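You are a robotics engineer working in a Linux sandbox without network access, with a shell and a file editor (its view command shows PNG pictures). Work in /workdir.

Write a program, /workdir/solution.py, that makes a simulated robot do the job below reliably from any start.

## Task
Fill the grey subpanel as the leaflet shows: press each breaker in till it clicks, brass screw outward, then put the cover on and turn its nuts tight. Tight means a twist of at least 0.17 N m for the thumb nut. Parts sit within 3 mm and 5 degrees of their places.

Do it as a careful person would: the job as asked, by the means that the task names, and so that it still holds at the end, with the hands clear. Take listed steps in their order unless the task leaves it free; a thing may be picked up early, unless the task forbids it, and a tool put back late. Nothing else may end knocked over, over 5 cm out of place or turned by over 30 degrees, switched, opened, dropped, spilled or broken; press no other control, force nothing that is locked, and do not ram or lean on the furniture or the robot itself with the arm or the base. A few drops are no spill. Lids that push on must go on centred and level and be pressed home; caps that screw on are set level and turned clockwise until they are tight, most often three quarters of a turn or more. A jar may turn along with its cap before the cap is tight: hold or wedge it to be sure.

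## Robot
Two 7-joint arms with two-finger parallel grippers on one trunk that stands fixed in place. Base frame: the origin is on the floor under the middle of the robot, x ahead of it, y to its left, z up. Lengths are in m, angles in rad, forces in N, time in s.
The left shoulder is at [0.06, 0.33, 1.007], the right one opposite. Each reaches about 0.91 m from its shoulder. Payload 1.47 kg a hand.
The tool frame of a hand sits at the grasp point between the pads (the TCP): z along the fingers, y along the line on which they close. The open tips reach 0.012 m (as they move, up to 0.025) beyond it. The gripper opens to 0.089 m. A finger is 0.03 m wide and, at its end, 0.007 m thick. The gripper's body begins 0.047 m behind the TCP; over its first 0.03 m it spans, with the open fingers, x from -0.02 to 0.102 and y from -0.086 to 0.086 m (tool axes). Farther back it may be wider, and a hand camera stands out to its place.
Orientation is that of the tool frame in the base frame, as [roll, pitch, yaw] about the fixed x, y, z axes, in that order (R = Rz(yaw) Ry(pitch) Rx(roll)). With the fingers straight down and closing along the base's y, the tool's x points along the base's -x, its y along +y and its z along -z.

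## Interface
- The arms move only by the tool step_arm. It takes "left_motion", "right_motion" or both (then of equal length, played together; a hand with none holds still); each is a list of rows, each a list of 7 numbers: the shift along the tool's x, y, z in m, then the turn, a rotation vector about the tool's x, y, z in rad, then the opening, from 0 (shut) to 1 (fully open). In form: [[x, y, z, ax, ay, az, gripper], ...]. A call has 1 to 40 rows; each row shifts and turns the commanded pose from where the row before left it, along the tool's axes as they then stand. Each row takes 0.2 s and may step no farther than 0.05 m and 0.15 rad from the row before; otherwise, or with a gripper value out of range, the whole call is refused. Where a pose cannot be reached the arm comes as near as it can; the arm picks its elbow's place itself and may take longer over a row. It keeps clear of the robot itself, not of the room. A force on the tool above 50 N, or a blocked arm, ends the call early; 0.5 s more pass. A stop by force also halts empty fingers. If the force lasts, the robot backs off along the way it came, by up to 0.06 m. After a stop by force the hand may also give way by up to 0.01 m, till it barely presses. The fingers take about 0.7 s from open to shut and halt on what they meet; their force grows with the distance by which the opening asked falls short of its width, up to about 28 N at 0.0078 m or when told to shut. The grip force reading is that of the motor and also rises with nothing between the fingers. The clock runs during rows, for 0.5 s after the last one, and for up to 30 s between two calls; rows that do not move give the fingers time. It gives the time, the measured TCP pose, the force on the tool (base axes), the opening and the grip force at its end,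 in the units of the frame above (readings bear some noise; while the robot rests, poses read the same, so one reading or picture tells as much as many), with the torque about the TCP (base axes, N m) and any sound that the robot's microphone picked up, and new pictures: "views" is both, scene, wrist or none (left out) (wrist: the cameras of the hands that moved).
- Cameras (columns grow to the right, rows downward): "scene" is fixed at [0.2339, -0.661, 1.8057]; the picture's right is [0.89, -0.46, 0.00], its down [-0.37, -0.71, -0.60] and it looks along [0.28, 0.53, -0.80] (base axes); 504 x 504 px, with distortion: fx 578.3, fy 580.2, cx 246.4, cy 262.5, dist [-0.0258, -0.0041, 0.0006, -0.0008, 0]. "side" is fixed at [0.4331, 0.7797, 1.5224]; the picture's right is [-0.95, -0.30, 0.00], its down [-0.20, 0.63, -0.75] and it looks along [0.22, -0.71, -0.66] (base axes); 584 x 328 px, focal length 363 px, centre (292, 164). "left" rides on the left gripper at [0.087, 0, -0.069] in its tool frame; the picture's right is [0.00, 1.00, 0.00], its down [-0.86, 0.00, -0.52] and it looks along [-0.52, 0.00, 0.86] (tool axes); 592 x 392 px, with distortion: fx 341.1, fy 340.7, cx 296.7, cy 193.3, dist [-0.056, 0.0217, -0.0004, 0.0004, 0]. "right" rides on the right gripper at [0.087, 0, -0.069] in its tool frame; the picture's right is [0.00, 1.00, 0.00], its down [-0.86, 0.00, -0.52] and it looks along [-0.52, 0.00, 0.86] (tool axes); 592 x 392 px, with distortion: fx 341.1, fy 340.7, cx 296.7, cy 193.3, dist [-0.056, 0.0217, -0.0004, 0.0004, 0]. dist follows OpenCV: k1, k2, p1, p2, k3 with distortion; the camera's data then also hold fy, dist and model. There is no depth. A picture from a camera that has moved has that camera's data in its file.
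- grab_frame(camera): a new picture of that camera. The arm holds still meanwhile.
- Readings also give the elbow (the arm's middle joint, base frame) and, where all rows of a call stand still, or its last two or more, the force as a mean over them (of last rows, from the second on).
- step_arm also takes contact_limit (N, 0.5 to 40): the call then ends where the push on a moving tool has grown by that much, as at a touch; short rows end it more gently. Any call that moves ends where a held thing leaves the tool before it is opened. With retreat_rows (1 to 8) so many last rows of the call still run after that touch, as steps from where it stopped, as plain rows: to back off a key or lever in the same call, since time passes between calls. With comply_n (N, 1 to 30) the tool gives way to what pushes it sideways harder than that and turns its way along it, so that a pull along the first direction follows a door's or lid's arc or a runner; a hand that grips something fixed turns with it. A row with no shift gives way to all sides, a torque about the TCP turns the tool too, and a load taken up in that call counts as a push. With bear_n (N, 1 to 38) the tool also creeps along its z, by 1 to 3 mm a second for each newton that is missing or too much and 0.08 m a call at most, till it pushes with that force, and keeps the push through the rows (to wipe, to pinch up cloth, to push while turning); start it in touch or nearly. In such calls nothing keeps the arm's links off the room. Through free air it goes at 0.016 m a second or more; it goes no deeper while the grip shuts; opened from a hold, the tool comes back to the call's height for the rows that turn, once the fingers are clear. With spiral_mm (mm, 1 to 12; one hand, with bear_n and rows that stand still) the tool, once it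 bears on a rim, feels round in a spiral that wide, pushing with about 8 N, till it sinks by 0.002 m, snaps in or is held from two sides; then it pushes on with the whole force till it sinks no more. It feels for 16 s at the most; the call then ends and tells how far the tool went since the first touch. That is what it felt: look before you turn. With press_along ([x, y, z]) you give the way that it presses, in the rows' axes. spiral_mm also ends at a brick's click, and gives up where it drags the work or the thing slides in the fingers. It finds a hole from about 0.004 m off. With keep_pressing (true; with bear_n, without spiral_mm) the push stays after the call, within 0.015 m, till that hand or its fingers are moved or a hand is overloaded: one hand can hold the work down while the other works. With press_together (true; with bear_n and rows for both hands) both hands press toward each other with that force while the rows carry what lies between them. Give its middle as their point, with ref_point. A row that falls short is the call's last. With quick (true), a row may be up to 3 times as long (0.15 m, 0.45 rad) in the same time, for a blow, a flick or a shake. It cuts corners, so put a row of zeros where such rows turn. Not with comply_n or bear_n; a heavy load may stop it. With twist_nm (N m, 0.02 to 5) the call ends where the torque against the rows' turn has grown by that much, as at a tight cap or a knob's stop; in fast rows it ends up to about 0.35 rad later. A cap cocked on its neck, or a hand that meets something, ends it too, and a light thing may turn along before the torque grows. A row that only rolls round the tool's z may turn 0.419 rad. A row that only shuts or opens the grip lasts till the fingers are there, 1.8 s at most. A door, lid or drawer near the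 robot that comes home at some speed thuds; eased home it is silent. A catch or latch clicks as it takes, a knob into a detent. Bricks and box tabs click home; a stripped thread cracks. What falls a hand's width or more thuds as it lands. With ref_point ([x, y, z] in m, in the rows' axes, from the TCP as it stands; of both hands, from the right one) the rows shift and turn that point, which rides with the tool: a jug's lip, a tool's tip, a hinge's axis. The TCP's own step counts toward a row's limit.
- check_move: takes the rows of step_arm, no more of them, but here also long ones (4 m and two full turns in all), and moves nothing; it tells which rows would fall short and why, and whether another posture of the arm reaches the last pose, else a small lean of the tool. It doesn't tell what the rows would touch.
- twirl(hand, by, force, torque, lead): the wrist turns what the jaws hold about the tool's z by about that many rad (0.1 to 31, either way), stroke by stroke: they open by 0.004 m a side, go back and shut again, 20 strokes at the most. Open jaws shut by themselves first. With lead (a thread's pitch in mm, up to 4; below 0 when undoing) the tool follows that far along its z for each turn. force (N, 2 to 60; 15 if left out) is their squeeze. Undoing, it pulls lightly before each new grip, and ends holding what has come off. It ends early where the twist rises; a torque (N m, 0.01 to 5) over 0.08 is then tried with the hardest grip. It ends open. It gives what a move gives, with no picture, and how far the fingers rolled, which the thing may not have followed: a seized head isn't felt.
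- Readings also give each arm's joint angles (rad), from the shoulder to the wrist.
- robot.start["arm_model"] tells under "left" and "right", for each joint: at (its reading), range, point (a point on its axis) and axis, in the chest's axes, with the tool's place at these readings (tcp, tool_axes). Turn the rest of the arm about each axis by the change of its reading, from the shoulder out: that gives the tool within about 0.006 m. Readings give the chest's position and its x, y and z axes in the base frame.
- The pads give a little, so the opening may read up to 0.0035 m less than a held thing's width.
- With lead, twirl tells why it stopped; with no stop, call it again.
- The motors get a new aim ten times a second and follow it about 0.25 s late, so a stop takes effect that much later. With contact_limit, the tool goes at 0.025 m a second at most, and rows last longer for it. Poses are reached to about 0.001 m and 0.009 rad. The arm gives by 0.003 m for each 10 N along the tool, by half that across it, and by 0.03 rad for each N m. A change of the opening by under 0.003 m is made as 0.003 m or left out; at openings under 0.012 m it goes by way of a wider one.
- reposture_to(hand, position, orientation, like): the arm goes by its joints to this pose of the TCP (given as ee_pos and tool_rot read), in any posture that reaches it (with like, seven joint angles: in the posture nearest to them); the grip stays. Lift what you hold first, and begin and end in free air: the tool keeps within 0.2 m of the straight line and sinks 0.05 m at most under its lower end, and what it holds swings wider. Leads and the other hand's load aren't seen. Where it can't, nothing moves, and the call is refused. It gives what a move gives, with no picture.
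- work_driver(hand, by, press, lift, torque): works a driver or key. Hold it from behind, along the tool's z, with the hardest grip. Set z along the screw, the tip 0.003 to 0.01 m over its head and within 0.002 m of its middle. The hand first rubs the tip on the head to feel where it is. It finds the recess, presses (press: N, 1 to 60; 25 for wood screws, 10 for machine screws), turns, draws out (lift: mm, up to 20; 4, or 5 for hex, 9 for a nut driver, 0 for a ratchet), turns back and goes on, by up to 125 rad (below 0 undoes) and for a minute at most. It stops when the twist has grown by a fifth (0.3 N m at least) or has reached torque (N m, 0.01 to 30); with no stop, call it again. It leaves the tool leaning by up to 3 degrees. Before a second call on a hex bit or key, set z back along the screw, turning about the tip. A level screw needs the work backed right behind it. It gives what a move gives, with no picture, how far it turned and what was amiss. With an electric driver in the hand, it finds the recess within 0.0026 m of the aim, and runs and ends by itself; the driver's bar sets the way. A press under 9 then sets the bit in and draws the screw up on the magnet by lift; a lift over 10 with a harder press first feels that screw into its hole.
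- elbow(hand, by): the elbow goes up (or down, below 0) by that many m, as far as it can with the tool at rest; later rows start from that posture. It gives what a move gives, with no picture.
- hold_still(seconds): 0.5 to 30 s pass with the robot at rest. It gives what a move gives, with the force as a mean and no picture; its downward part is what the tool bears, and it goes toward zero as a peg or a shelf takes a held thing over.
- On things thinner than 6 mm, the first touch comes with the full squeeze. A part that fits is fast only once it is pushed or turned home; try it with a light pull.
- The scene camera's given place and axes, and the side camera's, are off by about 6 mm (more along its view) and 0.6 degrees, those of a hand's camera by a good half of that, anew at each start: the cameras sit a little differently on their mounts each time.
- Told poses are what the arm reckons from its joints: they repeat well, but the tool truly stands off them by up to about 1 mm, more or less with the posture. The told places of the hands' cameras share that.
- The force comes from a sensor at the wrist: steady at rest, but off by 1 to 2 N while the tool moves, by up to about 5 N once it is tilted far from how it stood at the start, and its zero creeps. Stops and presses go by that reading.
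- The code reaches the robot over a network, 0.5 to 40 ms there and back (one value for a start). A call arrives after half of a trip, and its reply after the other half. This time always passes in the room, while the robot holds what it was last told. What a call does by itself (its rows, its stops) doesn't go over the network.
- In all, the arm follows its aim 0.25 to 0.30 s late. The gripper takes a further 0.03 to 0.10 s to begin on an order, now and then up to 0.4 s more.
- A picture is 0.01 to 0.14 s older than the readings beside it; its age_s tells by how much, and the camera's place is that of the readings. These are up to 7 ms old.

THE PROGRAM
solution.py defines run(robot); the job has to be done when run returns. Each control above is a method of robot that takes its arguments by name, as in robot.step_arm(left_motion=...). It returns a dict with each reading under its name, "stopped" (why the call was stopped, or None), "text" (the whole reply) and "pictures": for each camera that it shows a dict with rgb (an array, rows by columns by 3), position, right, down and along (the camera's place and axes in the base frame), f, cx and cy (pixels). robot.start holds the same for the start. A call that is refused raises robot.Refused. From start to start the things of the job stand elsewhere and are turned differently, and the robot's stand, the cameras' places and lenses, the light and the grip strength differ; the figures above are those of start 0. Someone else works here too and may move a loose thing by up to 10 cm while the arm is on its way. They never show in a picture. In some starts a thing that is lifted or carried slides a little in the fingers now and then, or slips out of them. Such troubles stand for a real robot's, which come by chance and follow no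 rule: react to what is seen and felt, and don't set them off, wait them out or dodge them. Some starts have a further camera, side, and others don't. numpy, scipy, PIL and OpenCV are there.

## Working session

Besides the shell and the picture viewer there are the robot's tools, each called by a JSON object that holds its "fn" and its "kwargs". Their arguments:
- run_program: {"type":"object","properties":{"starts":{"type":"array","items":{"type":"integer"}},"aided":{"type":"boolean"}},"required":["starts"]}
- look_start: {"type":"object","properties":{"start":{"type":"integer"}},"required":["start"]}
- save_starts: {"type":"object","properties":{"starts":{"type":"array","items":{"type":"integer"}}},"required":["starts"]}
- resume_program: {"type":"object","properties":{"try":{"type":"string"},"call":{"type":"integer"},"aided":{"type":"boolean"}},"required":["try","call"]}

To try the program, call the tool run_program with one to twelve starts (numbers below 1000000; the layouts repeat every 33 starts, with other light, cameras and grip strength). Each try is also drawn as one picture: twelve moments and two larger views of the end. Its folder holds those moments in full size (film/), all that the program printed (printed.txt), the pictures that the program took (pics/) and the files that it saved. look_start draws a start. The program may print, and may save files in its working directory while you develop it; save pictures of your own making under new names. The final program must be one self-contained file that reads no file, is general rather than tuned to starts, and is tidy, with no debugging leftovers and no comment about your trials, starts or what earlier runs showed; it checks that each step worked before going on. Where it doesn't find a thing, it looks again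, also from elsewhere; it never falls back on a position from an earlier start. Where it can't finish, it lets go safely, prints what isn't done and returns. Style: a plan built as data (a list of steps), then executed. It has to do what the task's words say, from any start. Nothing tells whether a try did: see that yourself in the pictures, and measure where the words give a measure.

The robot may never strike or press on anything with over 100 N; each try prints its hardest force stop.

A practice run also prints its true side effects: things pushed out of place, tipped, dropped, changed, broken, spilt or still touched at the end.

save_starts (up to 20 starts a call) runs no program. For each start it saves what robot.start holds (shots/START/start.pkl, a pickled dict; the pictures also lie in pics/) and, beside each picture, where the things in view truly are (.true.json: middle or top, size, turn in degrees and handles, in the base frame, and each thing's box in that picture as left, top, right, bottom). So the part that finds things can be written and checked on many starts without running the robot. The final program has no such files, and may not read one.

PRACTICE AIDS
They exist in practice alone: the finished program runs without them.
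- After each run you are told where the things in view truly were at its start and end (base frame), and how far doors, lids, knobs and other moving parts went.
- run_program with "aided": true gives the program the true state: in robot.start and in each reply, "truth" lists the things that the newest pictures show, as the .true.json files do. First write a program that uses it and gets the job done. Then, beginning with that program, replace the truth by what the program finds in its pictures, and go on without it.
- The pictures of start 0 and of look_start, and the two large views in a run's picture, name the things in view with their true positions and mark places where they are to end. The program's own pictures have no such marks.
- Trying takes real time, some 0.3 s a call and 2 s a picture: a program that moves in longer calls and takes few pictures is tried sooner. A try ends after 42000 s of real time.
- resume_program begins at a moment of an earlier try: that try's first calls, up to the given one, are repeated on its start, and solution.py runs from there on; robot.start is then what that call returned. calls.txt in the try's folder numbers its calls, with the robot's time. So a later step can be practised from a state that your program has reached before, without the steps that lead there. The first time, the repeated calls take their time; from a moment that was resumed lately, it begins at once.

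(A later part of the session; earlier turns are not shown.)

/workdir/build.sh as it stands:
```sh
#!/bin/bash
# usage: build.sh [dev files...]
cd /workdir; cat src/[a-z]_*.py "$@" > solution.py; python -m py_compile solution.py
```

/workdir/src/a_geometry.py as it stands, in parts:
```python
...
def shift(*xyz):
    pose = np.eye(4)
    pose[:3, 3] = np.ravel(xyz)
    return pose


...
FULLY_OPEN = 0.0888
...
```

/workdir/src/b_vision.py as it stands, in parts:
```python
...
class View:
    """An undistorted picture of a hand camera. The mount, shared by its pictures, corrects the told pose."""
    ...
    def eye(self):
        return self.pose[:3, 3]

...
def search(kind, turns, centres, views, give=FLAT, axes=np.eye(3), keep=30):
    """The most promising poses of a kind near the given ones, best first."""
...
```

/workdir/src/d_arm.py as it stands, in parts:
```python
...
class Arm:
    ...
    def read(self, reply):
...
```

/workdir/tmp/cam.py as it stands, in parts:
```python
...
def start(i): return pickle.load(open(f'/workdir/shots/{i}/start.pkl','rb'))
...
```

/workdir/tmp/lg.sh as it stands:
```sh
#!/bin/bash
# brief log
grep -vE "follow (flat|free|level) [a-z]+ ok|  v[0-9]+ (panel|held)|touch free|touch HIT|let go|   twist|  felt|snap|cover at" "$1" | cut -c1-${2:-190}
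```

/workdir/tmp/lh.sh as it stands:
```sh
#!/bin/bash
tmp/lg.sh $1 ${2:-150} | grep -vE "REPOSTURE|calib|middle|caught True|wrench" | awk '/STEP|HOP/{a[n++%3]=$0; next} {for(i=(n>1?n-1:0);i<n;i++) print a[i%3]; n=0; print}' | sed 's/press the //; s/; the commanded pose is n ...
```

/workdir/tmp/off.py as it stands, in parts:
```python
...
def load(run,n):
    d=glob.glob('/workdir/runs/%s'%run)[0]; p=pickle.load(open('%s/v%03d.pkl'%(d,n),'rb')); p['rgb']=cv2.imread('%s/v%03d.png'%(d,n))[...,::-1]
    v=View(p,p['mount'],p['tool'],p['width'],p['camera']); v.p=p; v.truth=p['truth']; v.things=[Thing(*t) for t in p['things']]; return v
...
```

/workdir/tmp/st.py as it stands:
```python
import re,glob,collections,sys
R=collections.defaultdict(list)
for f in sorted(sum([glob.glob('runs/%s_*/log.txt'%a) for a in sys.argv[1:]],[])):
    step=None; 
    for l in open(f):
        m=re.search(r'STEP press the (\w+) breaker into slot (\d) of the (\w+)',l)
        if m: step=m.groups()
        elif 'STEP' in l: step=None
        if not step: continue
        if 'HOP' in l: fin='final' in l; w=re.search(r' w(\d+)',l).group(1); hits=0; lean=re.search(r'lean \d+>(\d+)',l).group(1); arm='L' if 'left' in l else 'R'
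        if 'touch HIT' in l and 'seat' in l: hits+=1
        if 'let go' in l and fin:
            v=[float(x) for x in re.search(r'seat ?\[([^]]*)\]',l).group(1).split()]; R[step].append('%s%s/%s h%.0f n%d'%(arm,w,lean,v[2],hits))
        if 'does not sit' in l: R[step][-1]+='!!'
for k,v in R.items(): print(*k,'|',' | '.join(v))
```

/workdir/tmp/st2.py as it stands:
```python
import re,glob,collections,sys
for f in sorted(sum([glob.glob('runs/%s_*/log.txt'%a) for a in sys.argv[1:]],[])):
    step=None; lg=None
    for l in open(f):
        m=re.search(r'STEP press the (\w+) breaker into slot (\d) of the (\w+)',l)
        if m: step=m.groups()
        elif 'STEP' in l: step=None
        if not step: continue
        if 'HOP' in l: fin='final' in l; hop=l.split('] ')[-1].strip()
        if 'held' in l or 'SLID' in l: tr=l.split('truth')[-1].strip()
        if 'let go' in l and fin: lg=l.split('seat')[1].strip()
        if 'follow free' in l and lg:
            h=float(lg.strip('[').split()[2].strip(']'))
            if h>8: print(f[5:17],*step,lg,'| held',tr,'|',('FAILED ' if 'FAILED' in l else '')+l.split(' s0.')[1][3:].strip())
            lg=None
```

{"fn": "save_starts", "kwargs": {"starts": [320,321,322,323,324,325,326,327,328,329,330,331,332,333,334,335,336,337,338,339]}}

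```text
shots/320: start.pkl, pics/000_scene.true.json, pics/000_right.true.json, pics/000_left.true.json, pics/000_side.true.json
shots/321: start.pkl, pics/000_scene.true.json, pics/000_right.true.json, pics/000_left.true.json, pics/000_side.true.json
shots/322: start.pkl, pics/000_scene.true.json, pics/000_right.true.json, pics/000_left.true.json, pics/000_side.true.json
shots/323: start.pkl, pics/000_scene.true.json, pics/000_right.true.json, pics/000_left.true.json, pics/000_side.true.json
shots/324: start.pkl, pics/000_scene.true.json, pics/000_right.true.json, pics/000_left.true.json, pics/000_side.true.json
shots/325: start.pkl, pics/000_scene.true.json, pics/000_right.true.json, pics/000_left.true.json, pics/000_side.true.json
shots/326: start.pkl, pics/000_scene.true.json, pics/000_right.true.json, pics/000_left.true.json, pics/000_side.true.json
shots/327: start.pkl, pics/000_scene.true.json, pics/000_right.true.json, pics/000_left.true.json, pics/000_side.true.json
shots/328: start.pkl, pics/000_scene.true.json, pics/000_right.true.json, pics/000_left.true.json, pics/000_side.true.json
shots/329: start.pkl, pics/000_scene.true.json, pics/000_right.true.json, pics/000_left.true.json, pics/000_side.true.json
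shots/330: start.pkl, pics/000_scene.true.json, pics/000_right.true.json, pics/000_left.true.json, pics/000_side.true.json
shots/331: start.pkl, pics/000_scene.true.json, pics/000_right.true.json, pics/000_left.true.json, pics/000_side.true.json
shots/332: start.pkl, pics/000_scene.true.json, pics/000_right.true.json, pics/000_left.true.json, pics/000_side.true.json
shots/333: start.pkl, pics/000_scene.true.json, pics/000_right.true.json, pics/000_left.true.json, pics/000_side.true.json
shots/334: start.pkl, pics/000_scene.true.json, pics/000_right.true.json, pics/000_left.true.json, pics/000_side.true.json
shots/335: start.pkl, pics/000_scene.true.json, pics/000_right.true.json, pics/000_left.true.json, pics/000_side.true.json
shots/336: start.pkl, pics/000_scene.true.json, pics/000_right.true.json, pics/000_left.true.json, pics/000_side.true.json
shots/337: start.pkl, pics/000_scene.true.json, pics/000_right.true.json, pics/000_left.true.json, pics/000_side.true.json
shots/338: start.pkl, pics/000_scene.true.json, pics/000_right.true.json, pics/000_left.true.json, pics/000_side.true.json
shots/339: start.pkl, pics/000_scene.true.json, pics/000_right.true.json, pics/000_left.true.json, pics/000_side.true.json
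```

```bash
cd /workdir; cat > tmp/u6.py <<'EOF'
exec(open('/workdir/tmp/off.py').read())
rows=[]
for d in sorted(glob.glob('shots/*'),key=lambda d:int(d.split('/')[1])):
    st=pickle.load(open(d+'/start.pkl','rb'))
    for cam in ('left','right'):
        tool=shift(st[cam+'_ee_pos']); tool[:3,:3]=Rotation.from_euler('xyz',st[cam+'_tool_rot']).as_matrix()
        p=st['pictures'][cam]; v=View(p,np.eye(4),tool,FULLY_OPEN,cam); raw=np.float32(p['rgb'])
        m=cv2.erode(v.fingers,np.ones((15,15)))>0
        l=np.log(v.rgb+8); g=raw.mean(-1)
        noise=np.median(np.abs(g-cv2.GaussianBlur(g,(0,0),1.5))[m])
        G=cv2.GaussianBlur(g,(0,0),.5); G2=cv2.GaussianBlur(g,(0,0),2)
        gr=lambda a:np.hypot(cv2.Sobel(a,5,1,0),cv2.Sobel(a,5,0,1))
        sharp=np.percentile(gr(G),99.7)/np.percentile(gr(G2),99.7)
        rows.append((int(d.split('/')[1]),cam=='right',np.median((l[...,0]-l[...,1])[m]),np.median((l[...,2]-l[...,1])[m]),np.median(g[m]),np.median(g),noise,sharp))
R=np.array(rows); print(len(R))
for k,n in enumerate(['rg','bg','finger','median','noise','sharp']):
    o=np.argsort(R[:,2+k]); f=lambda i:'%d%s:%.2f'%(R[i,0],'lr'[int(R[i,1])],R[i,2+k])
    print(n,'| low',*map(f,o[:5]),'| mid',f(o[len(o)//2]),'| high',*map(f,o[-5:]))
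EOF
python tmp/u6.py
```

```text
146
rg | low 312l:-0.04 305l:-0.03 300l:-0.02 315r:-0.01 25l:-0.01 | mid 329l:0.06 | high 23l:0.14 10l:0.14 11r:0.14 322l:0.15 335l:0.22
bg | low 322l:-0.20 335l:-0.19 23l:-0.19 301r:-0.18 318l:-0.18 | mid 0r:-0.11 | high 9r:-0.04 311l:-0.04 324r:-0.03 315r:-0.03 311r:-0.03
finger | low 22r:22.33 28l:23.67 322l:23.67 5l:24.33 307l:24.33 | mid 328r:32.00 | high 24r:43.00 9r:44.00 310r:46.00 7r:53.00 31l:54.00
median | low 28l:76.67 5l:77.33 22r:80.67 306r:82.67 29r:83.00 | mid 319r:97.33 | high 1l:123.00 312r:123.33 9r:130.33 7r:134.00 31l:157.00
noise | low 320l:0.49 0l:0.51 16l:0.51 12r:0.52 309l:0.52 | mid 331l:0.94 | high 338l:1.64 4r:1.66 2l:1.66 25r:1.69 21l:1.71
sharp | low 311r:1.64 326r:1.68 318r:1.73 304r:1.73 19l:1.73 | mid 9l:2.12 | high 21r:2.55 322l:2.59 324r:2.60 24r:2.62 13l:2.65
```

```bash
cd /workdir; ./build.sh dev/log.py; free -m
```

```text
               total        used        free      shared  buff/cache   available
Mem:            3984         341        3299          13         589        3642
Swap:              0           0           0
```

{"fn": "run_program", "kwargs": {"starts": [213,335,31,311,22,21], "aided": true}}

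```text
start 213: the program ran to its end; ended at 2575 s after 1410 calls; force stops 0; side effects: none; picture: runs/027_start213/film.png
truly, at the start (base frame, m): main breaker middle [0.578, 0.282, 0.776], turned -95.0 degrees; red breaker middle [0.756, -0.295, 0.775], turned -90.0 degrees; red breaker middle [0.816, -0.357, 0.775], turned -69.0 degrees; blue breaker middle [0.805, -0.221, 0.775], turned -76.0 degrees; white breaker middle [0.687, -0.39, 0.775], turned -81.0 degrees; blue breaker middle [0.69, -0.207, 0.775], turned -102.0 degrees; blue breaker middle [0.599, -0.304, 0.775], turned -100.0 degrees; blue breaker middle [0.573, -0.422, 0.775], turned -110.0 degrees; red breaker middle [0.563, -0.189, 0.775], turned -114.0 degrees; double breaker middle [0.596, 0.174, 0.776], turned -113.0 degrees; white breaker middle [0.591, -0.359, 0.775], turned -86.0 degrees; red breaker middle [0.576, -0.255, 0.775], turned -91.0 degrees; double breaker middle [0.571, 0.402, 0.776], turned -122.0 degrees; panel cover middle [0.77, 0.302, 0.767], turned -90.0 degrees; thumb nut middle [0.565, 0.105, 0.747], turned -86.0 degrees; thumb nut middle [0.562, 0.054, 0.747], turned -87.0 degrees
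truly, at the end (base frame, m): main breaker middle [0.676, 0.056, 0.786], turned -90.0 degrees; red breaker middle [0.754, -0.058, 0.786], turned 90.0 degrees; red breaker middle [0.676, 0.018, 0.786], turned -90.0 degrees; blue breaker middle [0.675, -0.109, 0.786], turned -90.0 degrees; white breaker middle [0.675, -0.058, 0.786], turned -90.0 degrees; blue breaker middle [0.675, -0.033, 0.786], turned -90.0 degrees; blue breaker middle [0.755, 0.069, 0.786], turned 90.0 degrees; blue breaker middle [0.675, -0.084, 0.786], turned -90.0 degrees; red breaker middle [0.755, 0.043, 0.786], turned 90.0 degrees; double breaker middle [0.754, -0.097, 0.786], turned 90.0 degrees; white breaker middle [0.754, -0.033, 0.786], turned 90.0 degrees; red breaker middle [0.675, -0.008, 0.786], turned -90.0 degrees; double breaker middle [0.755, 0.005, 0.786], turned 90.0 degrees; panel cover middle [0.716, -0.02, 0.816], turned -90.0 degrees; thumb nut middle [0.62, 0.1, 0.813], turned -97.0 degrees; thumb nut middle [0.81, 0.1, 0.813], turned -107.0 degrees
undone 0

start 335: the program ran to its end; ended at 2211 s after 1348 calls; force stops 0; side effects: none; picture: runs/027_start335/film.png
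truly, at the start (base frame, m): main breaker middle [0.574, 0.269, 0.776], turned -91.0 degrees; red breaker middle [0.762, -0.315, 0.775], turned -106.0 degrees; red breaker middle [0.745, -0.419, 0.775], turned -72.0 degrees; blue breaker middle [0.806, -0.184, 0.775], turned -68.0 degrees; white breaker middle [0.705, -0.365, 0.775], turned -90.0 degrees; blue breaker middle [0.693, -0.213, 0.775], turned -82.0 degrees; blue breaker middle [0.587, -0.302, 0.775], turned -89.0 degrees; blue breaker middle [0.554, -0.43, 0.775], turned -90.0 degrees; red breaker middle [0.564, -0.203, 0.775], turned -95.0 degrees; double breaker middle [0.565, 0.195, 0.776], turned -89.0 degrees; white breaker middle [0.588, -0.365, 0.775], turned -68.0 degrees; red breaker middle [0.595, -0.255, 0.775], turned -90.0 degrees; double breaker middle [0.602, 0.344, 0.776], turned -77.0 degrees; panel cover middle [0.77, 0.302, 0.767], turned -90.0 degrees; thumb nut middle [0.549, 0.06, 0.747], turned -68.0 degrees; thumb nut middle [0.543, 0.007, 0.747], turned -78.0 degrees
truly, at the end (base frame, m): main breaker middle [0.676, 0.056, 0.786], turned -90.0 degrees; red breaker middle [0.755, 0.043, 0.786], turned 90.0 degrees; red breaker middle [0.676, 0.018, 0.786], turned -90.0 degrees; blue breaker middle [0.675, -0.033, 0.786], turned -90.0 degrees; white breaker middle [0.675, -0.058, 0.786], turned -90.0 degrees; blue breaker middle [0.755, 0.069, 0.786], turned 90.0 degrees; blue breaker middle [0.675, -0.109, 0.786], turned -90.0 degrees; blue breaker middle [0.675, -0.084, 0.786], turned -90.0 degrees; red breaker middle [0.675, -0.008, 0.786], turned -90.0 degrees; double breaker middle [0.754, -0.097, 0.786], turned 90.0 degrees; white breaker middle [0.754, -0.033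, 0.786], turned 90.0 degrees; red breaker middle [0.754, -0.058, 0.786], turned 90.0 degrees; double breaker middle [0.755, 0.005, 0.786], turned 90.0 degrees; panel cover middle [0.715, -0.02, 0.816], turned -90.0 degrees; thumb nut middle [0.81, 0.1, 0.813], turned -63.0 degrees; thumb nut middle [0.62, -0.14, 0.813], turned -81.0 degrees
undone 0

start 31: the program ran to its end; ended at 2442 s after 1376 calls; force stops 0; side effects: none; picture: runs/027_start31/film.png
truly, at the start (base frame, m): main breaker middle [0.597, 0.275, 0.776], turned -88.0 degrees; red breaker middle [0.801, -0.278, 0.775], turned -118.0 degrees; red breaker middle [0.692, -0.426, 0.775], turned -55.0 degrees; blue breaker middle [0.762, -0.207, 0.775], turned -90.0 degrees; white breaker middle [0.719, -0.349, 0.775], turned -98.0 degrees; blue breaker middle [0.705, -0.284, 0.775], turned -87.0 degrees; blue breaker middle [0.609, -0.307, 0.775], turned -93.0 degrees; blue breaker middle [0.574, -0.426, 0.775], turned -92.0 degrees; red breaker middle [0.574, -0.199, 0.775], turned -76.0 degrees; double breaker middle [0.563, 0.158, 0.776], turned -92.0 degrees; white breaker middle [0.555, -0.375, 0.775], turned -88.0 degrees; red breaker middle [0.571, -0.251, 0.775], turned -88.0 degrees; double breaker middle [0.567, 0.37, 0.776], turned -96.0 degrees; panel cover middle [0.77, 0.302, 0.767], turned -90.0 degrees; thumb nut middle [0.564, 0.076, 0.747], turned -76.0 degrees; thumb nut middle [0.542, -0.011, 0.747], turned -62.0 degrees
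truly, at the end (base frame, m): main breaker middle [0.676, 0.056, 0.786], turned -90.0 degrees; red breaker middle [0.676, 0.018, 0.786], turned -89.0 degrees; red breaker middle [0.754, -0.058, 0.786], turned 90.0 degrees; blue breaker middle [0.755, 0.069, 0.786], turned 90.0 degrees; white breaker middle [0.675, -0.058, 0.786], turned -90.0 degrees; blue breaker middle [0.675, -0.084, 0.786], turned -90.0 degrees; blue breaker middle [0.675, -0.033, 0.786], turned -90.0 degrees; blue breaker middle [0.675, -0.109, 0.786], turned -90.0 degrees; red breaker middle [0.755, 0.043, 0.786], turned 90.0 degrees; double breaker middle [0.755, 0.005, 0.786], turned 90.0 degrees; white breaker middle [0.754, -0.033, 0.786], turned 90.0 degrees; red breaker middle [0.675, -0.008, 0.786], turned -90.0 degrees; double breaker middle [0.754, -0.097, 0.786], turned 90.0 degrees; panel cover middle [0.715, -0.021, 0.816], turned -90.0 degrees; thumb nut middle [0.62, 0.1, 0.813], turned -70.0 degrees; thumb nut middle [0.62, -0.14, 0.813], turned -100.0 degrees
undone 0

start 311: the program ran to its end; ended at 2049 s after 1275 calls; force stops 0; side effects: none; picture: runs/027_start311/film.png
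truly, at the start (base frame, m): main breaker middle [0.573, 0.292, 0.776], turned -88.0 degrees; red breaker middle [0.759, -0.317, 0.775], turned -102.0 degrees; red breaker middle [0.703, -0.439, 0.775], turned -74.0 degrees; blue breaker middle [0.692, -0.208, 0.775], turned -89.0 degrees; white breaker middle [0.705, -0.377, 0.775], turned -76.0 degrees; blue breaker middle [0.812, -0.256, 0.775], turned -106.0 degrees; blue breaker middle [0.62, -0.313, 0.775], turned -80.0 degrees; blue breaker middle [0.576, -0.442, 0.775], turned -95.0 degrees; red breaker middle [0.599, -0.204, 0.775], turned -78.0 degrees; double breaker middle [0.58, 0.213, 0.776], turned -71.0 degrees; white breaker middle [0.585, -0.369, 0.775], turned -101.0 degrees; red breaker middle [0.571, -0.262, 0.775], turned -83.0 degrees; double breaker middle [0.568, 0.389, 0.776], turned -123.0 degrees; panel cover middle [0.77, 0.302, 0.767], turned -90.0 degrees; thumb nut middle [0.564, 0.082, 0.747], turned -102.0 degrees; thumb nut middle [0.556, 0.031, 0.747], turned -66.0 degrees
truly, at the end (base frame, m): main breaker middle [0.676, 0.056, 0.786], turned -90.0 degrees; red breaker middle [0.676, 0.018, 0.786], turned -90.0 degrees; red breaker middle [0.754, -0.058, 0.786], turned 90.0 degrees; blue breaker middle [0.675, -0.033, 0.786], turned -90.0 degrees; white breaker middle [0.754, -0.033, 0.786], turned 90.0 degrees; blue breaker middle [0.675, -0.109, 0.786], turned -90.0 degrees; blue breaker middle [0.755, 0.069, 0.786], turned 90.0 degrees; blue breaker middle [0.675, -0.084, 0.786], turned -90.0 degrees; red breaker middle [0.755, 0.043, 0.786], turned 90.0 degrees; double breaker middle [0.754, -0.097, 0.786], turned 90.0 degrees; white breaker middle [0.675, -0.058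, 0.786], turned -90.0 degrees; red breaker middle [0.675, -0.008, 0.786], turned -90.0 degrees; double breaker middle [0.755, 0.005, 0.786], turned 90.0 degrees; panel cover middle [0.716, -0.021, 0.816], turned -90.0 degrees; thumb nut middle [0.62, 0.1, 0.813], turned -107.0 degrees; thumb nut middle [0.81, 0.1, 0.813], turned -69.0 degrees
undone 0

start 22: the program ran to its end; ended at 2669 s after 1474 calls; force stops 0; side effects: none; picture: runs/027_start22/film.png
truly, at the start (base frame, m): main breaker middle [0.574, 0.274, 0.776], turned -91.0 degrees; red breaker middle [0.798, -0.224, 0.775], turned -95.0 degrees; red breaker middle [0.719, -0.419, 0.775], turned -73.0 degrees; blue breaker middle [0.689, -0.2, 0.775], turned -85.0 degrees; white breaker middle [0.718, -0.298, 0.775], turned -88.0 degrees; blue breaker middle [0.705, -0.255, 0.775], turned -90.0 degrees; blue breaker middle [0.565, -0.315, 0.775], turned -102.0 degrees; blue breaker middle [0.57, -0.457, 0.775], turned -82.0 degrees; red breaker middle [0.588, -0.181, 0.775], turned -95.0 degrees; double breaker middle [0.567, 0.151, 0.776], turned -66.0 degrees; white breaker middle [0.605, -0.395, 0.775], turned -72.0 degrees; red breaker middle [0.584, -0.249, 0.775], turned -95.0 degrees; double breaker middle [0.599, 0.379, 0.776], turned -95.0 degrees; panel cover middle [0.77, 0.302, 0.767], turned -90.0 degrees; thumb nut middle [0.557, 0.071, 0.747], turned -93.0 degrees; thumb nut middle [0.576, 0.029, 0.747], turned -95.0 degrees
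truly, at the end (base frame, m): main breaker middle [0.675, 0.056, 0.786], turned -90.0 degrees; red breaker middle [0.676, -0.007, 0.786], turned -90.0 degrees; red breaker middle [0.675, 0.018, 0.786], turned -90.0 degrees; blue breaker middle [0.755, 0.069, 0.786], turned 90.0 degrees; white breaker middle [0.675, -0.058, 0.786], turned -90.0 degrees; blue breaker middle [0.675, -0.109, 0.786], turned -90.0 degrees; blue breaker middle [0.675, -0.084, 0.786], turned -90.0 degrees; blue breaker middle [0.676, -0.033, 0.786], turned -90.0 degrees; red breaker middle [0.755, -0.058, 0.786], turned 90.0 degrees; double breaker middle [0.755, 0.005, 0.786], turned 90.0 degrees; white breaker middle [0.755, -0.033, 0.786], turned 90.0 degrees; red breaker middle [0.755, 0.043, 0.786], turned 90.0 degrees; double breaker middle [0.755, -0.096, 0.786], turned 90.0 degrees; panel cover middle [0.715, -0.02, 0.816], turned -90.0 degrees; thumb nut middle [0.62, 0.1, 0.813], turned -91.0 degrees; thumb nut middle [0.81, 0.1, 0.813], turned -100.0 degrees
undone 0

start 21: the program ran to its end; ended at 2581 s after 1493 calls; force stops 0; side effects: none; picture: runs/027_start21/film.png
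truly, at the start (base frame, m): main breaker middle [0.565, 0.292, 0.776], turned -95.0 degrees; red breaker middle [0.75, -0.315, 0.775], turned -82.0 degrees; red breaker middle [0.836, -0.431, 0.775], turned -103.0 degrees; blue breaker middle [0.714, -0.205, 0.775], turned -94.0 degrees; white breaker middle [0.702, -0.378, 0.775], turned -61.0 degrees; blue breaker middle [0.697, -0.248, 0.775], turned -90.0 degrees; blue breaker middle [0.61, -0.306, 0.775], turned -78.0 degrees; blue breaker middle [0.705, -0.462, 0.775], turned -95.0 degrees; red breaker middle [0.595, -0.184, 0.775], turned -90.0 degrees; double breaker middle [0.583, 0.199, 0.776], turned -84.0 degrees; white breaker middle [0.591, -0.377, 0.775], turned -86.0 degrees; red breaker middle [0.584, -0.241, 0.775], turned -100.0 degrees; double breaker middle [0.569, 0.387, 0.776], turned -96.0 degrees; panel cover middle [0.77, 0.302, 0.767], turned -90.0 degrees; thumb nut middle [0.546, 0.064, 0.747], turned -95.0 degrees; thumb nut middle [0.556, -0.004, 0.747], turned -79.0 degrees
truly, at the end (base frame, m): main breaker middle [0.676, 0.056, 0.786], turned -90.0 degrees; red breaker middle [0.754, -0.058, 0.786], turned 90.0 degrees; red breaker middle [0.675, -0.008, 0.786], turned -90.0 degrees; blue breaker middle [0.675, -0.084, 0.786], turned -90.0 degrees; white breaker middle [0.754, -0.033, 0.786], turned 90.0 degrees; blue breaker middle [0.755, 0.069, 0.786], turned 90.0 degrees; blue breaker middle [0.675, -0.033, 0.786], turned -90.0 degrees; blue breaker middle [0.675, -0.109, 0.786], turned -90.0 degrees; red breaker middle [0.676, 0.018, 0.786], turned -90.0 degrees; double breaker middle [0.755, 0.005, 0.786], turned 90.0 degrees; white breaker middle [0.675, -0.058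, 0.786], turned -90.0 degrees; red breaker middle [0.755, 0.043, 0.786], turned 90.0 degrees; double breaker middle [0.755, -0.097, 0.787], turned 90.0 degrees; panel cover middle [0.715, -0.02, 0.816], turned -90.0 degrees; thumb nut middle [0.62, 0.1, 0.813], turned -86.0 degrees; thumb nut middle [0.62, -0.14, 0.813], turned -111.0 degrees
undone 0
```

```bash
cd /workdir; for s in 213 335 31 311 22 21; do echo == $s; grep -E "calib" runs/027_start$s/log.txt | cut -c1-150; tmp/lh.sh runs/027_start$s/log.txt | grep -vE "SLID|  forget|STEP find|recovered; missing \{\}| parts \{\}" | awk '/HOP/{h=$0; next} {if(h)print h; h=""; print}'; done
```

```text
== 213
   64 c25  calib [715.5 -18.4 739.3  -0.    0.2   0.2] [ 1.5  1.   0.6 -0.2 -0.1 -0.4] 0.86
  111 c50  calib [716.5 -21.1 739.6   0.2   0.1  -0.2] [ 0.3  0.6 -4.8 -0.1 -0.3 -0. ] 0.85
  215 c107  HOP double [570.4 404.3 774.7] tilt 0 left final c2.2 w50/59 lean 25>25 wind 147>29 slack 114>50
  232 c115    !  stopped in row 4 (left hand): the held thing left the tool
double breaker into slot 3 of the far row: the double slipped from the fingers
  232 c115  RECOVER 1 v32
  250 c123   v35 found double [572.9 402.3 774.7] tilt 0 trust 0.89/0.6 truth[ 1.1 -1.3  1.3] tilt 0 real 711
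  306 c133   v38 found double [573.1 402.4 774.5] tilt 0 trust 0.83/0.6 truth[ 0.9 -1.4  1.5] tilt 0 real 792
  774 c440  HOP blue [ 720.2 -296.   774.8] tilt 0 right final c3.3 w25/34 lean 30>30 wind -95>-35 slack 67>30
  793 c448    !  stopped in row 4 (right hand): the held thing left the tool
blue breaker into slot 1 of the far row: the blue slipped from the fingers
  793 c448  RECOVER 1 v84
  814 c457   v87 found blue [ 707.4 -241.   777.2] tilt 90 trust 0.79/0.6 truth[-1.4  1.   0.8] tilt 90 real 1506
  866 c465   v90 found blue [ 707.  -241.8  775.9] tilt 90 trust 0.75/0.6 truth[-1.   1.8  2.1] tilt 90 real 1580
 1259 c707  HOP white [ 686.9 -390.8  775. ] tilt 0 right final c2.0 w25/34 lean 30>30 wind 17>-29 slack 206>156
 1276 c717    ! thud stopped in row 8 (right hand): the held thing left the tool
white breaker into slot 6 of the near row: the white slipped from the fingers
 1276 c717  RECOVER 1 v130
 1296 c726   v133 found white [ 677.7 -381.1  751. ] tilt 90 trust 0.68/0.6 truth[0.3 1.1 1. ] tilt 90 real 2186
 1346 c734   v136 found white [ 678.1 -381.5  752. ] tilt 90 trust 0.81/0.6 truth[-0.1  1.5  0. ] tilt 90 real 2257
 1404 c750  HOP white [ 666.4 -301.   775.4] tilt 0 right final c2.0 w25/34 lean 30>30 wind 70>-29 slack 170>156
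 1421 c759    REFUSED reposture_to it found no way there; nothing moved
white breaker into slot 6 of the near row: the right arm fell short
 1421 c759  RECOVER 2 v140
 1994 c1082  HOP nut [562.7  55.4 746.1] tilt 0 right final c0.6 w22/36 lean 25>25 wind 1>7 slack 192>51
 2009 c1090    !  stopped in row 4 (right hand): the held thing left the tool
turn nut 3 tight: the nut slipped from the fingers
 2009 c1090  RECOVER 1 v171
 2030 c1100   v174 found nut [561.8   4.9 746.4] tilt 0 trust 0.94/0.6 truth[-0.8  1.1  0.6] tilt 0 real 3077
 2064 c1108   v177 found nut [561.6   4.5 746.4] tilt 0 trust 0.84/0.6 truth[-0.6  1.5  0.6] tilt 0 real 3109
 2335 c1268  HOP nut [562.6   4.1 746.4] tilt 0 left final c0.6 w22/36 lean 25>25 wind 13>-3 slack 224>39
 2575 c1410 END [] 0 drift [0.4 0.6 1.9] real 3728 cpu 581 rss 563
== 335
   68 c25  calib [715.4 -20.1 740.5  -0.1   0.1   0. ] [-0.6  1.7  3.7 -0.3  0.5 -0.2] 0.86
  113 c50  calib [715.7 -22.2 739.3  -0.    0.1  -0. ] [ 2.5 -1.4 -1.6 -0.4 -0.3 -0.3] 0.90
  824 c517  HOP blue [ 806.4 -186.4  775. ] tilt 0 right final c1.9 w25/34 lean 25>25 wind 13>-30 slack 70>138
blue breaker into slot 5 of the near row: the blue does not sit on its seat
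  867 c554  RECOVER 1 v100
  888 c562   v103 found blue [676.4 -35.  790.3] tilt 11 trust 0.87/0.7 truth[-1.4  2.   0.7] tilt 11 real 1616
  932 c568   v106 found blue [676.3 -34.9 790.2] tilt 11 trust 0.85/0.7 truth[-1.3  1.9  0.8] tilt 11 real 1684
 1937 c1169  HOP nut [549.5  58.6 746.2] tilt 0 left final c0.6 w22/36 lean 25>25 wind -7>2 slack 265>41
 1974 c1193   caught False [-0.1, -2.3, 0.2]
 2211 c1348 END [] 0 drift [0.3 0.5 1.7] real 3306 cpu 413 rss 560
== 31
   66 c25  calib [715.7 -20.6 739.6   0.2   0.2   0. ] [ 0.8 -1.7  0.5 -0.4 -0.2  0.3] 0.82
  119 c52  calib [714.  -21.2 739.9  -0.1   0.1  -0.1] [ 0.1  3.5  2.4  0.1 -0.3 -0. ] 0.89
  153 c54  HOP main [597.3 274.8 775.3] tilt 0 left final c1.3 w50/59 lean 25>25 wind 10>28 slack 286>143
  165 c60    !  stopped in row 4 (left hand): the held thing left the tool
main breaker into slot 1 of the near row: the main slipped from the fingers
  165 c60  RECOVER 1 v25
  170 c62    !  stopped in row 4 (left hand): the held thing left the tool
main breaker into slot 1 of the near row: the main slipped from the fingers
  170 c62  RECOVER 2 v25
  183 c69   v28 found main [583.2 275.6 775.3] tilt 0 trust 0.82/0.6 truth[-0.2 -0.6  0.7] tilt 0 real 672
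  239 c79   v31 found main [583.5 275.5 774.6] tilt 0 trust 0.84/0.6 truth[-0.5 -0.5  1.4] tilt 0 real 751
 1069 c627  HOP white [ 683.6 -315.5  775.7] tilt 0 right final c1.8 w25/34 lean 25>25 wind -104>-27 slack 83>64
 1084 c635    ! thud stopped in row 9 (right hand): the held thing left the tool
white breaker into slot 5 of the far row: the white slipped from the fingers
 1084 c635  RECOVER 1 v114
 1104 c644   v117 found white [ 746.4 -262.1  752.4] tilt 90 trust 0.71/0.6 truth[ 1.6  1.1 -0.4] tilt 90 real 1957
 1148 c650   v120 found white [ 746.9 -262.1  752.9] tilt 90 trust 0.77/0.6 truth[ 1.1  1.1 -0.9] tilt 90 real 2026
 2191 c1234  HOP nut [ 647.  -211.7  746.8] tilt 0 right final c4.7 w22/36 lean 45>45 wind 37>6 slack 257>21
 2442 c1376 END [] 0 drift [0.3 0.6 1.3] real 3582 cpu 507 rss 555
== 311
   67 c25  calib [715.9 -20.3 739.9   0.    0.    0. ] [-3.2 -4.1 -2.9 -0.4  0.1 -0.2] 0.85
  120 c52  calib [715.2 -19.9 740.9  -0.1   0.    0. ] [-2.8 -1.2 -0.3 -0.1 -0.3 -0.1] 0.87
 1788 c1106  HOP nut [557.4  31.3 747.9] tilt 0 left final c0.6 w22/36 lean 25>25 wind -0>-4 slack 245>42
 2049 c1275 END [] 0 drift [0.3 0.6 2.2] real 3141 cpu 342 rss 563
== 22
   66 c25  calib [714.9 -20.7 740.2  -0.1   0.   -0. ] [ 0.7 -0.7  2.   0.   0.3  0.1] 0.86
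  119 c52  calib [715.4 -21.2 739.7  -0.1   0.   -0.1] [ 0.8  1.6  0.4 -0.1  0.   0. ] 0.90
  204 c96  HOP double [567.4 150.3 775.5] tilt 0 left final c2.1 w50/59 lean 25>25 wind -143>29 slack 97>50
  222 c105    !  stopped in row 5 (left hand): the held thing left the tool
double breaker into slot 3 of the far row: the double slipped from the fingers
  222 c105  RECOVER 1 v31
  243 c114   v34 found double [571.  159.1 775.1] tilt 0 trust 0.81/0.6 truth[0.  0.9 0.9] tilt 0 real 731
  297 c122   v37 found double [571.  158.9 775.1] tilt 0 trust 0.82/0.6 truth[0.  1.1 0.9] tilt 0 real 808
  517 c251  HOP red [ 637.3 -279.4  775.4] tilt 0 right final c2.4 w25/34 lean 25>25 wind -94>-33 slack 149>30
  537 c258    !  stopped in row 15 (right hand): the held thing left the tool
red breaker into slot 2 of the far row: the red slipped from the fingers
  537 c258  RECOVER 1 v56
  552 c265   v59 found red [645.3 -61.8 774. ] tilt 90 trust 0.84/0.6 truth[-1.3  0.8  0. ] tilt 86 real 1152
  603 c273   v62 found red [645.2 -61.8 773.4] tilt 90 trust 0.81/0.6 truth[-1.2  0.8  0.6] tilt 86 real 1230
  670 c290  HOP red [601.  195.2 775.5] tilt 0 left final c1.6 w25/34 lean 25>25 wind 59>26 slack 230>67
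  686 c296    !  stopped in row 4 (left hand): the held thing left the tool
red breaker into slot 2 of the far row: the red slipped from the fingers
  686 c296  RECOVER 2 v66
  710 c308   v69 found red [613.4 203.4 775.1] tilt 0 trust 0.82/0.6 truth[-0.4  0.6  0.9] tilt 0 real 1384
  758 c316   v72 found red [612.9 203.4 775.1] tilt 0 trust 0.84/0.6 truth[0.1 0.6 0.9] tilt 0 real 1463
  844 c364  HOP red [ 585.7 -181.6  775.9] tilt 0 right stage [ 624. -242.] tilt 0 c5.7 w25/34 lean 25>25 wind -16>-93 slack 279>159
red breaker into slot 6 of the far row: things do not lie as they did
  851 c366  RECOVER 1 v79
 1069 c520  HOP blue [ 569.8 -444.4  775.2] tilt 0 right final c4.6 w25/34 lean 30>30 wind -157>-35 slack 79>23
blue breaker into slot 1 of the far row: things do not lie as they did
 1080 c523  RECOVER 1 v104
 1147 c549  HOP blue [624.5 184.8 775.6] tilt 0 left final c1.7 w25/34 lean 25>25 wind -86>24 slack 159>78
blue breaker into slot 1 of the far row: the blue does not sit on its seat
 1190 c583  RECOVER 2 v115
 1205 c589   v118 found blue [756.1  84.9 784.5] tilt 39 trust 0.88/0.7 truth[-0.1  0.1  0.5] tilt 40 real 2087
 1249 c595   v121 found blue [756.   84.9 784.6] tilt 39 trust 0.88/0.7 truth[0.  0.1 0.4] tilt 40 real 2171
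 2406 c1302  HOP nut [575.7  28.7 747. ] tilt 0 left final c0.6 w22/36 lean 25>25 wind 17>8 slack 225>41
 2669 c1474 END [] 0 drift [0.3 0.6 1.2] real 3884 cpu 639 rss 563
== 21
   64 c25  calib [715.1 -20.  739.9   0.1   0.1   0. ] [3.3 0.6 2.2 0.1 0.1 0. ] 0.88
  111 c50  calib [715.3 -19.9 739.8  -0.1   0.1  -0.1] [-1.4  1.2 -2.7 -0.4 -0.2 -0.2] 0.91
  462 c260  HOP red [ 750.3 -314.3  775.5] tilt 0 right final c6.6 w76/86 lean 30>30 wind -94>78 slack 36>14
  558 c342    ! pop 
  652 c423  HOP red [ 595.6 -183.3  775.5] tilt 0 right final c2.1 w25/34 lean 25>25 wind -18>-34 slack 269>105
red breaker into slot 3 of the near row: the red does not sit on its seat
  690 c452  RECOVER 1 v83
  704 c458   v86 found red [677.7  18.4 790.7] tilt 6 trust 0.84/0.7 truth[ 0.3 -0.4  0.3] tilt 5 real 1370
  755 c466   v89 found red [677.9  18.8 791.1] tilt 5 trust 0.84/0.7 truth[ 0.1 -0.8 -0.1] tilt 5 real 1455
 1049 c651  HOP blue [ 704.6 -461.3  775.6] tilt 0 right final c1.7 w25/34 lean 25>25 wind 7>-23 slack 164>161
blue breaker into slot 8 of the near row: the blue does not sit on its seat
 1098 c693  RECOVER 1 v121
 1121 c701   v124 found blue [ 675.7 -110.   793.7] tilt 7 trust 0.93/0.7 truth[0.3 0.  0.3] tilt 7 real 1961
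 1169 c709   v127 found blue [ 675.9 -109.8  793.9] tilt 7 trust 0.91/0.7 truth[ 0.1 -0.2  0.1] tilt 7 real 2033
 1169 c711  HOP blue [ 675.9 -109.8  793.9] tilt 7 right final c6.1 w40/49 lean 18>25 wind 77>80 slack 88>96
blue breaker into slot 8 of the near row: the blue does not sit on its seat
 1252 c759  RECOVER 2 v133
 1270 c767   v136 found blue [ 676.1 -108.7  786.4] tilt 0 trust 0.88/0.6 truth[-0.1 -0.3  0.6] tilt 0 real 2187
 1318 c775   v139 found blue [ 676.  -108.7  786.4] tilt 0 trust 0.84/0.6 truth[-0.  -0.3  0.6] tilt 0 real 2263
 2222 c1293  HOP nut [534.  -68.3 747.3] tilt 0 left final c0.6 w22/36 lean 25>25 wind -18>14 slack 203>40
turn nut 4 tight: the fingers did not close on the nut
 2235 c1300  RECOVER 1 v179
 2262 c1309   v182 found nut [ 535.2 -133.9  747.1] tilt 0 trust 0.97/0.6 truth[84.8 -6.1 65.9] tilt 0 real 3349
 2297 c1317   v185 found nut [ 535.1 -133.7  746.8] tilt 0 trust 0.96/0.6 truth[84.9 -6.3 66.2] tilt 0 real 3381
 2314 c1321  HOP nut [ 535.1 -133.7  746.8] tilt 0 left final c1.0 w22/36 lean 25>25 wind -25>2 slack 155>43
 2581 c1493 END [] 0 drift [0.3 0.6 1.3] real 3723 cpu 553 rss 560
```

```bash
cd /workdir; awk '($1>=455 && $1<=600)' runs/027_start21/log.txt | cut -c1-200; grep -l pop runs/*/log.txt
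```

```text
  456 c257 STEP press the red breaker into slot 6 of the far row real 959
  462 c260  HOP red [ 750.3 -314.3  775.5] tilt 0 right final c6.6 w76/86 lean 30>30 wind -94>78 slack 36>14
  471 c262   touch free [-2.2 -1.5  1.9] F [-0.2 -0.1 -0.1]  q [ 40  69 -61  60  26  70  80]
  472 c263   v58 follow flat red ok [-0.1 -0.3  0.2  0.   0.   0.2] e0.90 c0.93 s0.45  truth[-0.2 -0.3 -0.6] tilt 0
  476 c265   touch free [ 0.1  0.  -0.2] F [-0.1 -0.2 -0.1]  q [ 39  75 -60  60  29  65  82]
  486 c269   v59 held red [ 0.4  1.  -0.  -0.2  0.1 -0. ] e0.91 c0.95 s0.40 tilt 0.5 truth[-0.5 -0.9  0.1] tilt 1
  486 c269   v59 panel [-0.   0.1  0.1  0.  -0.   0. ] e0.85
  495 c277   touch free [-0.1 -0.6 -0. ] F [-0.2  0.  -0.8] seat[-0.3 -0.4 54.   0.3  0.1  0.2] q [ 10  63   6  45  27  67 -87]
  495 c278   v60 held red [-0.3 -0.1  0.2 -0.1 -0.  -0. ] e0.92 c0.95 s0.40 tilt 0.2 truth[-0.2 -0.5 -0.3] tilt 1
  495 c278   v60 panel [-0.4  0.1  0.1  0.1  0.1  0. ] e0.82
  502 c283   touch HIT [-0.5  1.5  2.7] F [ 0.6  2.4 -0.4] seat[-0.6  1.7 16.7  0.2  0.   0.4] q [ 10  66   6  46  27  64 -89]
  504 c285   v61 held red [0.4 0.  0.  0.2 0.1 0.1] e0.92 c0.94 s0.40 tilt 0.1 truth[-0.4 -0.7 -0.5] tilt 0
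  504 c285   v61 panel [-0.1 -0.   0.2 -0.   0.   0. ] e0.83
  506 c286   touch HIT [-0.2  0.6  4.4] F [-0.2  0.2 -0.9] seat[-0.1  0.7 18.4  0.1 -0.1  0.1] q [ 10  65   6  47  27  63 -89]
  507 c288   v62 held red [-0.   0.2  0.   0.1 -0.1  0. ] e0.92 c0.94 s0.40 tilt 0.1 truth[ 0.4 -0.9 -0.4] tilt 0
  507 c288   v62 panel [-0.2  0.2  0.1 -0.  -0.  -0. ] e0.82
  515 c296   touch HIT [-0.4  1.5  3.8] F [-0.1  2.5 -1.2] seat[ 0.9  1.6 17.8  0.2 -0.   0. ] q [ 10  66   7  46  27  63 -88]
  516 c298   v63 held red [ 0.3 -0.   0.   0.   0.  -0. ] e0.92 c0.94 s0.40 tilt 0.1 truth[-0.  -0.8  0.1] tilt 0
  516 c298   v63 panel [ 0.   0.1 -0.1 -0.   0.   0. ] e0.83
  523 c304   touch HIT [-0.6  0.8  4. ] F [-0.6  1.8 -0.9] seat[-1.9  0.9 18.   0.2 -0.1  0.2] q [ 10  65   7  48  27  63 -89]
  524 c306   v64 held red [-0.2 -0.1 -0.2 -0.1 -0.   0. ] e0.91 c0.94 s0.40 tilt 0.1 truth[-0.2 -0.8 -0.8] tilt 0
  524 c306   v64 panel [ 0.   0.  -0.1 -0.  -0.   0. ] e0.82
  532 c313   touch HIT [0.6 1.  2.5] F [1.2 1.1 0.8] seat[ 0.4  1.6 16.4 -0.1  0.2 -0.4] q [ 10  66   7  46  26  63 -88]
  533 c315   v65 held red [-0.   0.   0.3 -0.1 -0.1  0. ] e0.91 c0.94 s0.40 tilt 0.5 truth[-0.  -0.7 -0.4] tilt 1
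  533 c315   v65 panel [ 0.   0.2  0.2 -0.1  0.   0. ] e0.85
  541 c323   touch HIT [-0.   0.9 22.7] F [ 1.4  1.3 -0.5] seat[ 0.3  0.2 16.7  0.1 -0.4 -0.4] q [ 10  65   7  48  26  62 -88]
  542 c325   v66 held red [ 0.1 -0.3 -0.1 -0.1  0.  -0.1] e0.93 c0.94 s0.40 tilt 0.3 truth[ 0.2 -0.1 -0.5] tilt 0
  542 c325   v66 panel [-0.  -0.1  0.1 -0.   0.   0. ] e0.82
  550 c333   touch HIT [-1.1 -0.1 22.6] F [-0.1  0.6 -0.3] seat[-0.2  0.5 16.6 -0.1  0.5  0.4] q [ 10  67   7  45  26  65 -88]
  552 c335   v67 held red [-0.   0.1  0.   0.  -0.  -0. ] e0.94 c0.94 s0.40 tilt 0.5 truth[-0.7 -0.7 -0.2] tilt 1
  552 c335   v67 panel [-0.1  0.1  0.  -0.  -0.   0. ] e0.84
  558 c342    ! pop 
  559 c343   touch HIT [-3.3 -2.6 30.4] F [-0.2  1.3 -0.5] seat[-4.4 -3.5 24.3 -0.2 -0.3 -1. ] q [ 10  62   7  53  26  61 -88]
  560 c345   v68 held red [0.1 0.1 0.1 0.1 0.  0.1] e0.90 c0.95 s0.40 tilt 0.5 truth[-0.8 -0.4 -0.4] tilt 0
  560 c345   v68 panel [ 0.1 -0.1  0.2  0.1  0.   0. ] e0.81
  568 c353   touch HIT [-0.8  1.7  3.4] F [-0.8  1.8  1.2] seat[ 0.6  0.9 17.4 -0.  -0.1 -0.5] q [ 10  66   8  47  25  63 -88]
  570 c355   v69 held red [-0.2  0.   0.   0.1  0.1  0. ] e0.89 c0.94 s0.40 tilt 0.1 truth[-0.4 -0.3 -0.5] tilt 0
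  570 c355   v69 panel [ 0.  0.  0. -0.  0. -0.] e0.83
  578 c363   touch HIT [0.  1.  2.9] F [ 0.5  1.9 -0.1] seat[-1.1  1.8 16.9  0.2 -0.3  0.1] q [ 10  65   8  49  25  62 -88]
  579 c365   v70 held red [0.1 0.  0.  0.1 0.1 0. ] e0.92 c0.94 s0.40 tilt 0.3 truth[-0.4 -0.4 -0.5] tilt 0
  579 c365   v70 panel [ 0.1 -0.1  0.1 -0.   0.  -0. ] e0.84
  581 c366   let go seat [ 2.4  0.  21.2 -0.2  0.   0.1] F [-0.3  0.1 -1.1]
  585 c370   v71 panel [-0.  -0.1  0.1 -0.  -0.   0. ] e0.88
  585 c370   v71 follow free red ok [ 0.2  0.2 -0.1  0.1 -0.   0.3] e0.94 c0.89 s0.45 seat[ 0.2  0.3 -0.2  0.1 -0.   0.3] truth[ 0.2 -1.2  0.5] tilt 0
  590 c372   v72 panel [-0.3 -0.1  0.5  0.   0.2 -0. ] e0.94
  593 c374   touch HIT [0.  0.1 7.6] F [0.  0.1 0.1]  q [ 50  51 -35  83  25  27  13]
  593 c374   felt right -0.4
  596 c378    ! snap 
  596 c378   snap after F [-1.6 -0.6 14.9] now [-2.8 -0.8 19.4]
  598 c379 STEP press the red breaker into slot 4 of the near row real 1176
  598 c380  HOP red [ 836.3 -430.7  775.2] tilt 0 right final c0.7 w25/34 lean 25>25 wind -6>-33 slack 44>119
runs/027_start21/log.txt
```

```bash
cd /workdir; cat runs/02*/log.txt | grep -E "^ *[0-9]+ c[0-9]+ +! " | sed -E 's/^ *[0-9]+ c[0-9]+ +! //; s/row [0-9]+//; s/(left|right) hand//' | cut -c1-80 | sort | uniq -c | sort -rn | head; python tmp/st2.py 024 027 | sort -k2,4 | awk '{print}' | sed -E 's/F \[[^]]*\]//' | python -c "
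import sys,re
for l in sys.stdin:
    v=[float(x) for x in re.search(r'seat ?\[([^]]*)\]',l).group(1).split()]
    if 'FAILED' in l or abs(v[2])>2 or max(map(abs,v[3:5]))>2.5: print(l.strip())
"; python tmp/st.py 024 027
```

```text
    238 snap 
     24  stopped in  (): the held thing left the tool; the commanded pose is now the mea
      8  stopped in  (): the arm was blocked; the commanded pose is now the measured one
      5 thud stopped in  (): the held thing left the tool; the commanded pose is now the
      2 snap stopped in  (): the arm was blocked; the commanded pose is now the measured
      1 thud, thud, thud, thud 
      1 thud 
      1 snap stopped in  (): the force on the tool passed its limit at 50 N (the reading
      1 pop 
027_start22/ blue 1 far [-0.5  0.4 26.5  0.3 -0.2  0.2]  | held [-0.3  0.8 -0.4] tilt 0 | seat[ 1.4 11.4  3.4  8.5  1.2 -0.3] truth[-0.3 10.3 -5.1] tilt 40
027_start335 blue 5 near [ 0.1 -0.6 22.4  0.2  0.4  0.4]  | held [-0.3  2.3 -0.3] tilt 0 | seat[-1.7 -1.   6.6 -0.9  0.1  0.7] truth[-3.1  1.6 -2.1] tilt 11
027_start21/ blue 8 near [-0.9  0.1 31.9 -0.2  0.  -0.2]  | held [-0.7  0.1 -0.5] tilt 0 | seat[ 0.5  5.1  7.6  6.8 -0.1 -0.2] truth[ 0.1 -0.2 -0.8] tilt 7
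027_start21/ red 3 near [ 0.3 -0.1 25.4  0.4  0.1 -0.6]  | held [-0.8 -0.1  0.2] tilt 0 | seat[ 1.3 -0.9  5.2 -0.5 -5.1 -0.3] truth[-0.1 -0.7 -1. ] tilt 5
main 1 near | L50/25 h0 n1 | L50/25 h0 n1 | L50/25 h0 n1 | L50/25 h1 n1 | L50/25 h1 n1 | L50/25 h0 n1 | L50/25 h0 n2 | L50/25 h1 n1 | L50/25 h0 n2 | L50/25 h0 n1 | L50/25 h0 n2
double 3 far | L50/25 h0 n1 | L50/25 h0 n1 | L50/25 h0 n1 | L50/25 h0 n1 | L50/25 h0 n1 | L50/25 h0 n1 | L50/25 h0 n1 | L50/25 h0 n1 | L50/25 h0 n1 | L50/25 h0 n2 | L50/25 h1 n1
double 7 far | R50/30 h0 n1 | L50/35 h0 n1 | R50/30 h0 n1 | L50/35 h0 n1 | L50/35 h0 n1 | R50/30 h0 n1 | R50/30 h0 n1 | R50/30 h0 n1 | R50/30 h1 n1 | L50/35 h1 n2 | R50/30 h0 n1
red 2 far | R25/25 h26 n0 | R25/25 h24 n0 | L25/25 h26 n0 | R25/25 h24 n0 | R25/25 h25 n0 | L25/25 h26 n0 | R25/25 h27 n0 | L25/25 h28 n0 | L25/25 h21 n0 | L25/25 h22 n0 | R25/25 h26 n0
red 6 far | R25/25 h25 n0 | R25/25 h26 n0 | R25/25 h26 n0 | R25/25 h26 n0 | R25/10 h24 n0 | R76/30 h21 n10 | R25/20 h26 n0 | R25/20 h26 n0 | R25/15 h20 n0 | R25/10 h24 n0 | R25/25 h27 n0
red 4 near | R25/25 h0 n1 | R25/25 h0 n1 | R25/25 h0 n2 | R25/25 h-0 n1 | R25/25 h0 n1 | R25/25 h0 n1 | R25/25 h0 n1 | R25/25 h0 n1 | R25/25 h0 n1 | R25/25 h-0 n1 | R25/25 h0 n2
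red 3 near | R25/25 h30 n0 | R25/30 h26 n0 | R25/30 h28 n0 | R25/30 h26 n0 | R25/30 h27 n0 | R25/25 h25 n0!! | L40/20 h-0 n1 | R25/30 h29 n0 | R25/25 h25 n0 | R25/25 h23 n0 | R25/25 h31 n0 | R25/30 h30 n0
blue 1 far | R25/30 h26 n0 | L25/25 h26 n0 | L25/25 h27 n0 | R25/30 h27 n0 | L25/20 h25 n0 | R25/30 h26 n0 | L25/25 h25 n0 | L25/25 h26 n0!! | L25/25 h27 n0 | L25/25 h24 n0 | L25/25 h24 n0 | R25/30 h26 n0
blue 7 near | R25/25 h0 n1 | R25/25 h-0 n1 | R25/25 h0 n2 | R25/25 h0 n1 | R25/25 h0 n1 | R25/25 h0 n1 | R25/25 h0 n1 | R25/25 h0 n1 | R25/25 h-0 n1 | R25/25 h-0 n8 | R25/25 h0 n1
blue 5 near | R25/30 h27 n0 | R25/30 h30 n0 | R25/30 h28 n0 | R25/30 h30 n0 | R25/15 h29 n0 | R25/25 h27 n0 | R25/25 h16 n0 | R25/25 h28 n0 | R25/25 h32 n0 | R25/25 h31 n0 | R25/25 h22 n0!! | R40/25 h0 n2
blue 8 near | R25/30 h29 n0 | R25/25 h28 n0 | R25/30 h28 n0 | R25/30 h29 n0 | R25/25 h32 n0 | R25/25 h32 n0!! | R40/25 h-1 n2!! | R25/25 h32 n0 | R25/20 h18 n0 | R25/30 h27 n0 | R25/25 h28 n0 | R25/30 h30 n0
white 5 far | R25/15 h26 n0 | R25/20 h26 n0 | R25/25 h26 n0 | R25/20 h26 n0 | R25/25 h26 n0 | R25/15 h28 n0 | R25/20 h26 n0 | R25/25 h26 n0 | R25/25 h24 n0 | R25/25 h19 n0 | R25/20 h25 n0
white 6 near | R25/15 h28 n0 | R25/30 h29 n0 | R25/30 h30 n0 | R25/30 h26 n0 | R25/30 h29 n0 | R25/25 h28 n0 | R25/30 h-10 n1 | R25/30 h29 n0 | R25/25 h29 n0 | R25/30 h28 n0 | R25/25 h28 n0 | R25/25 h31 n0
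```

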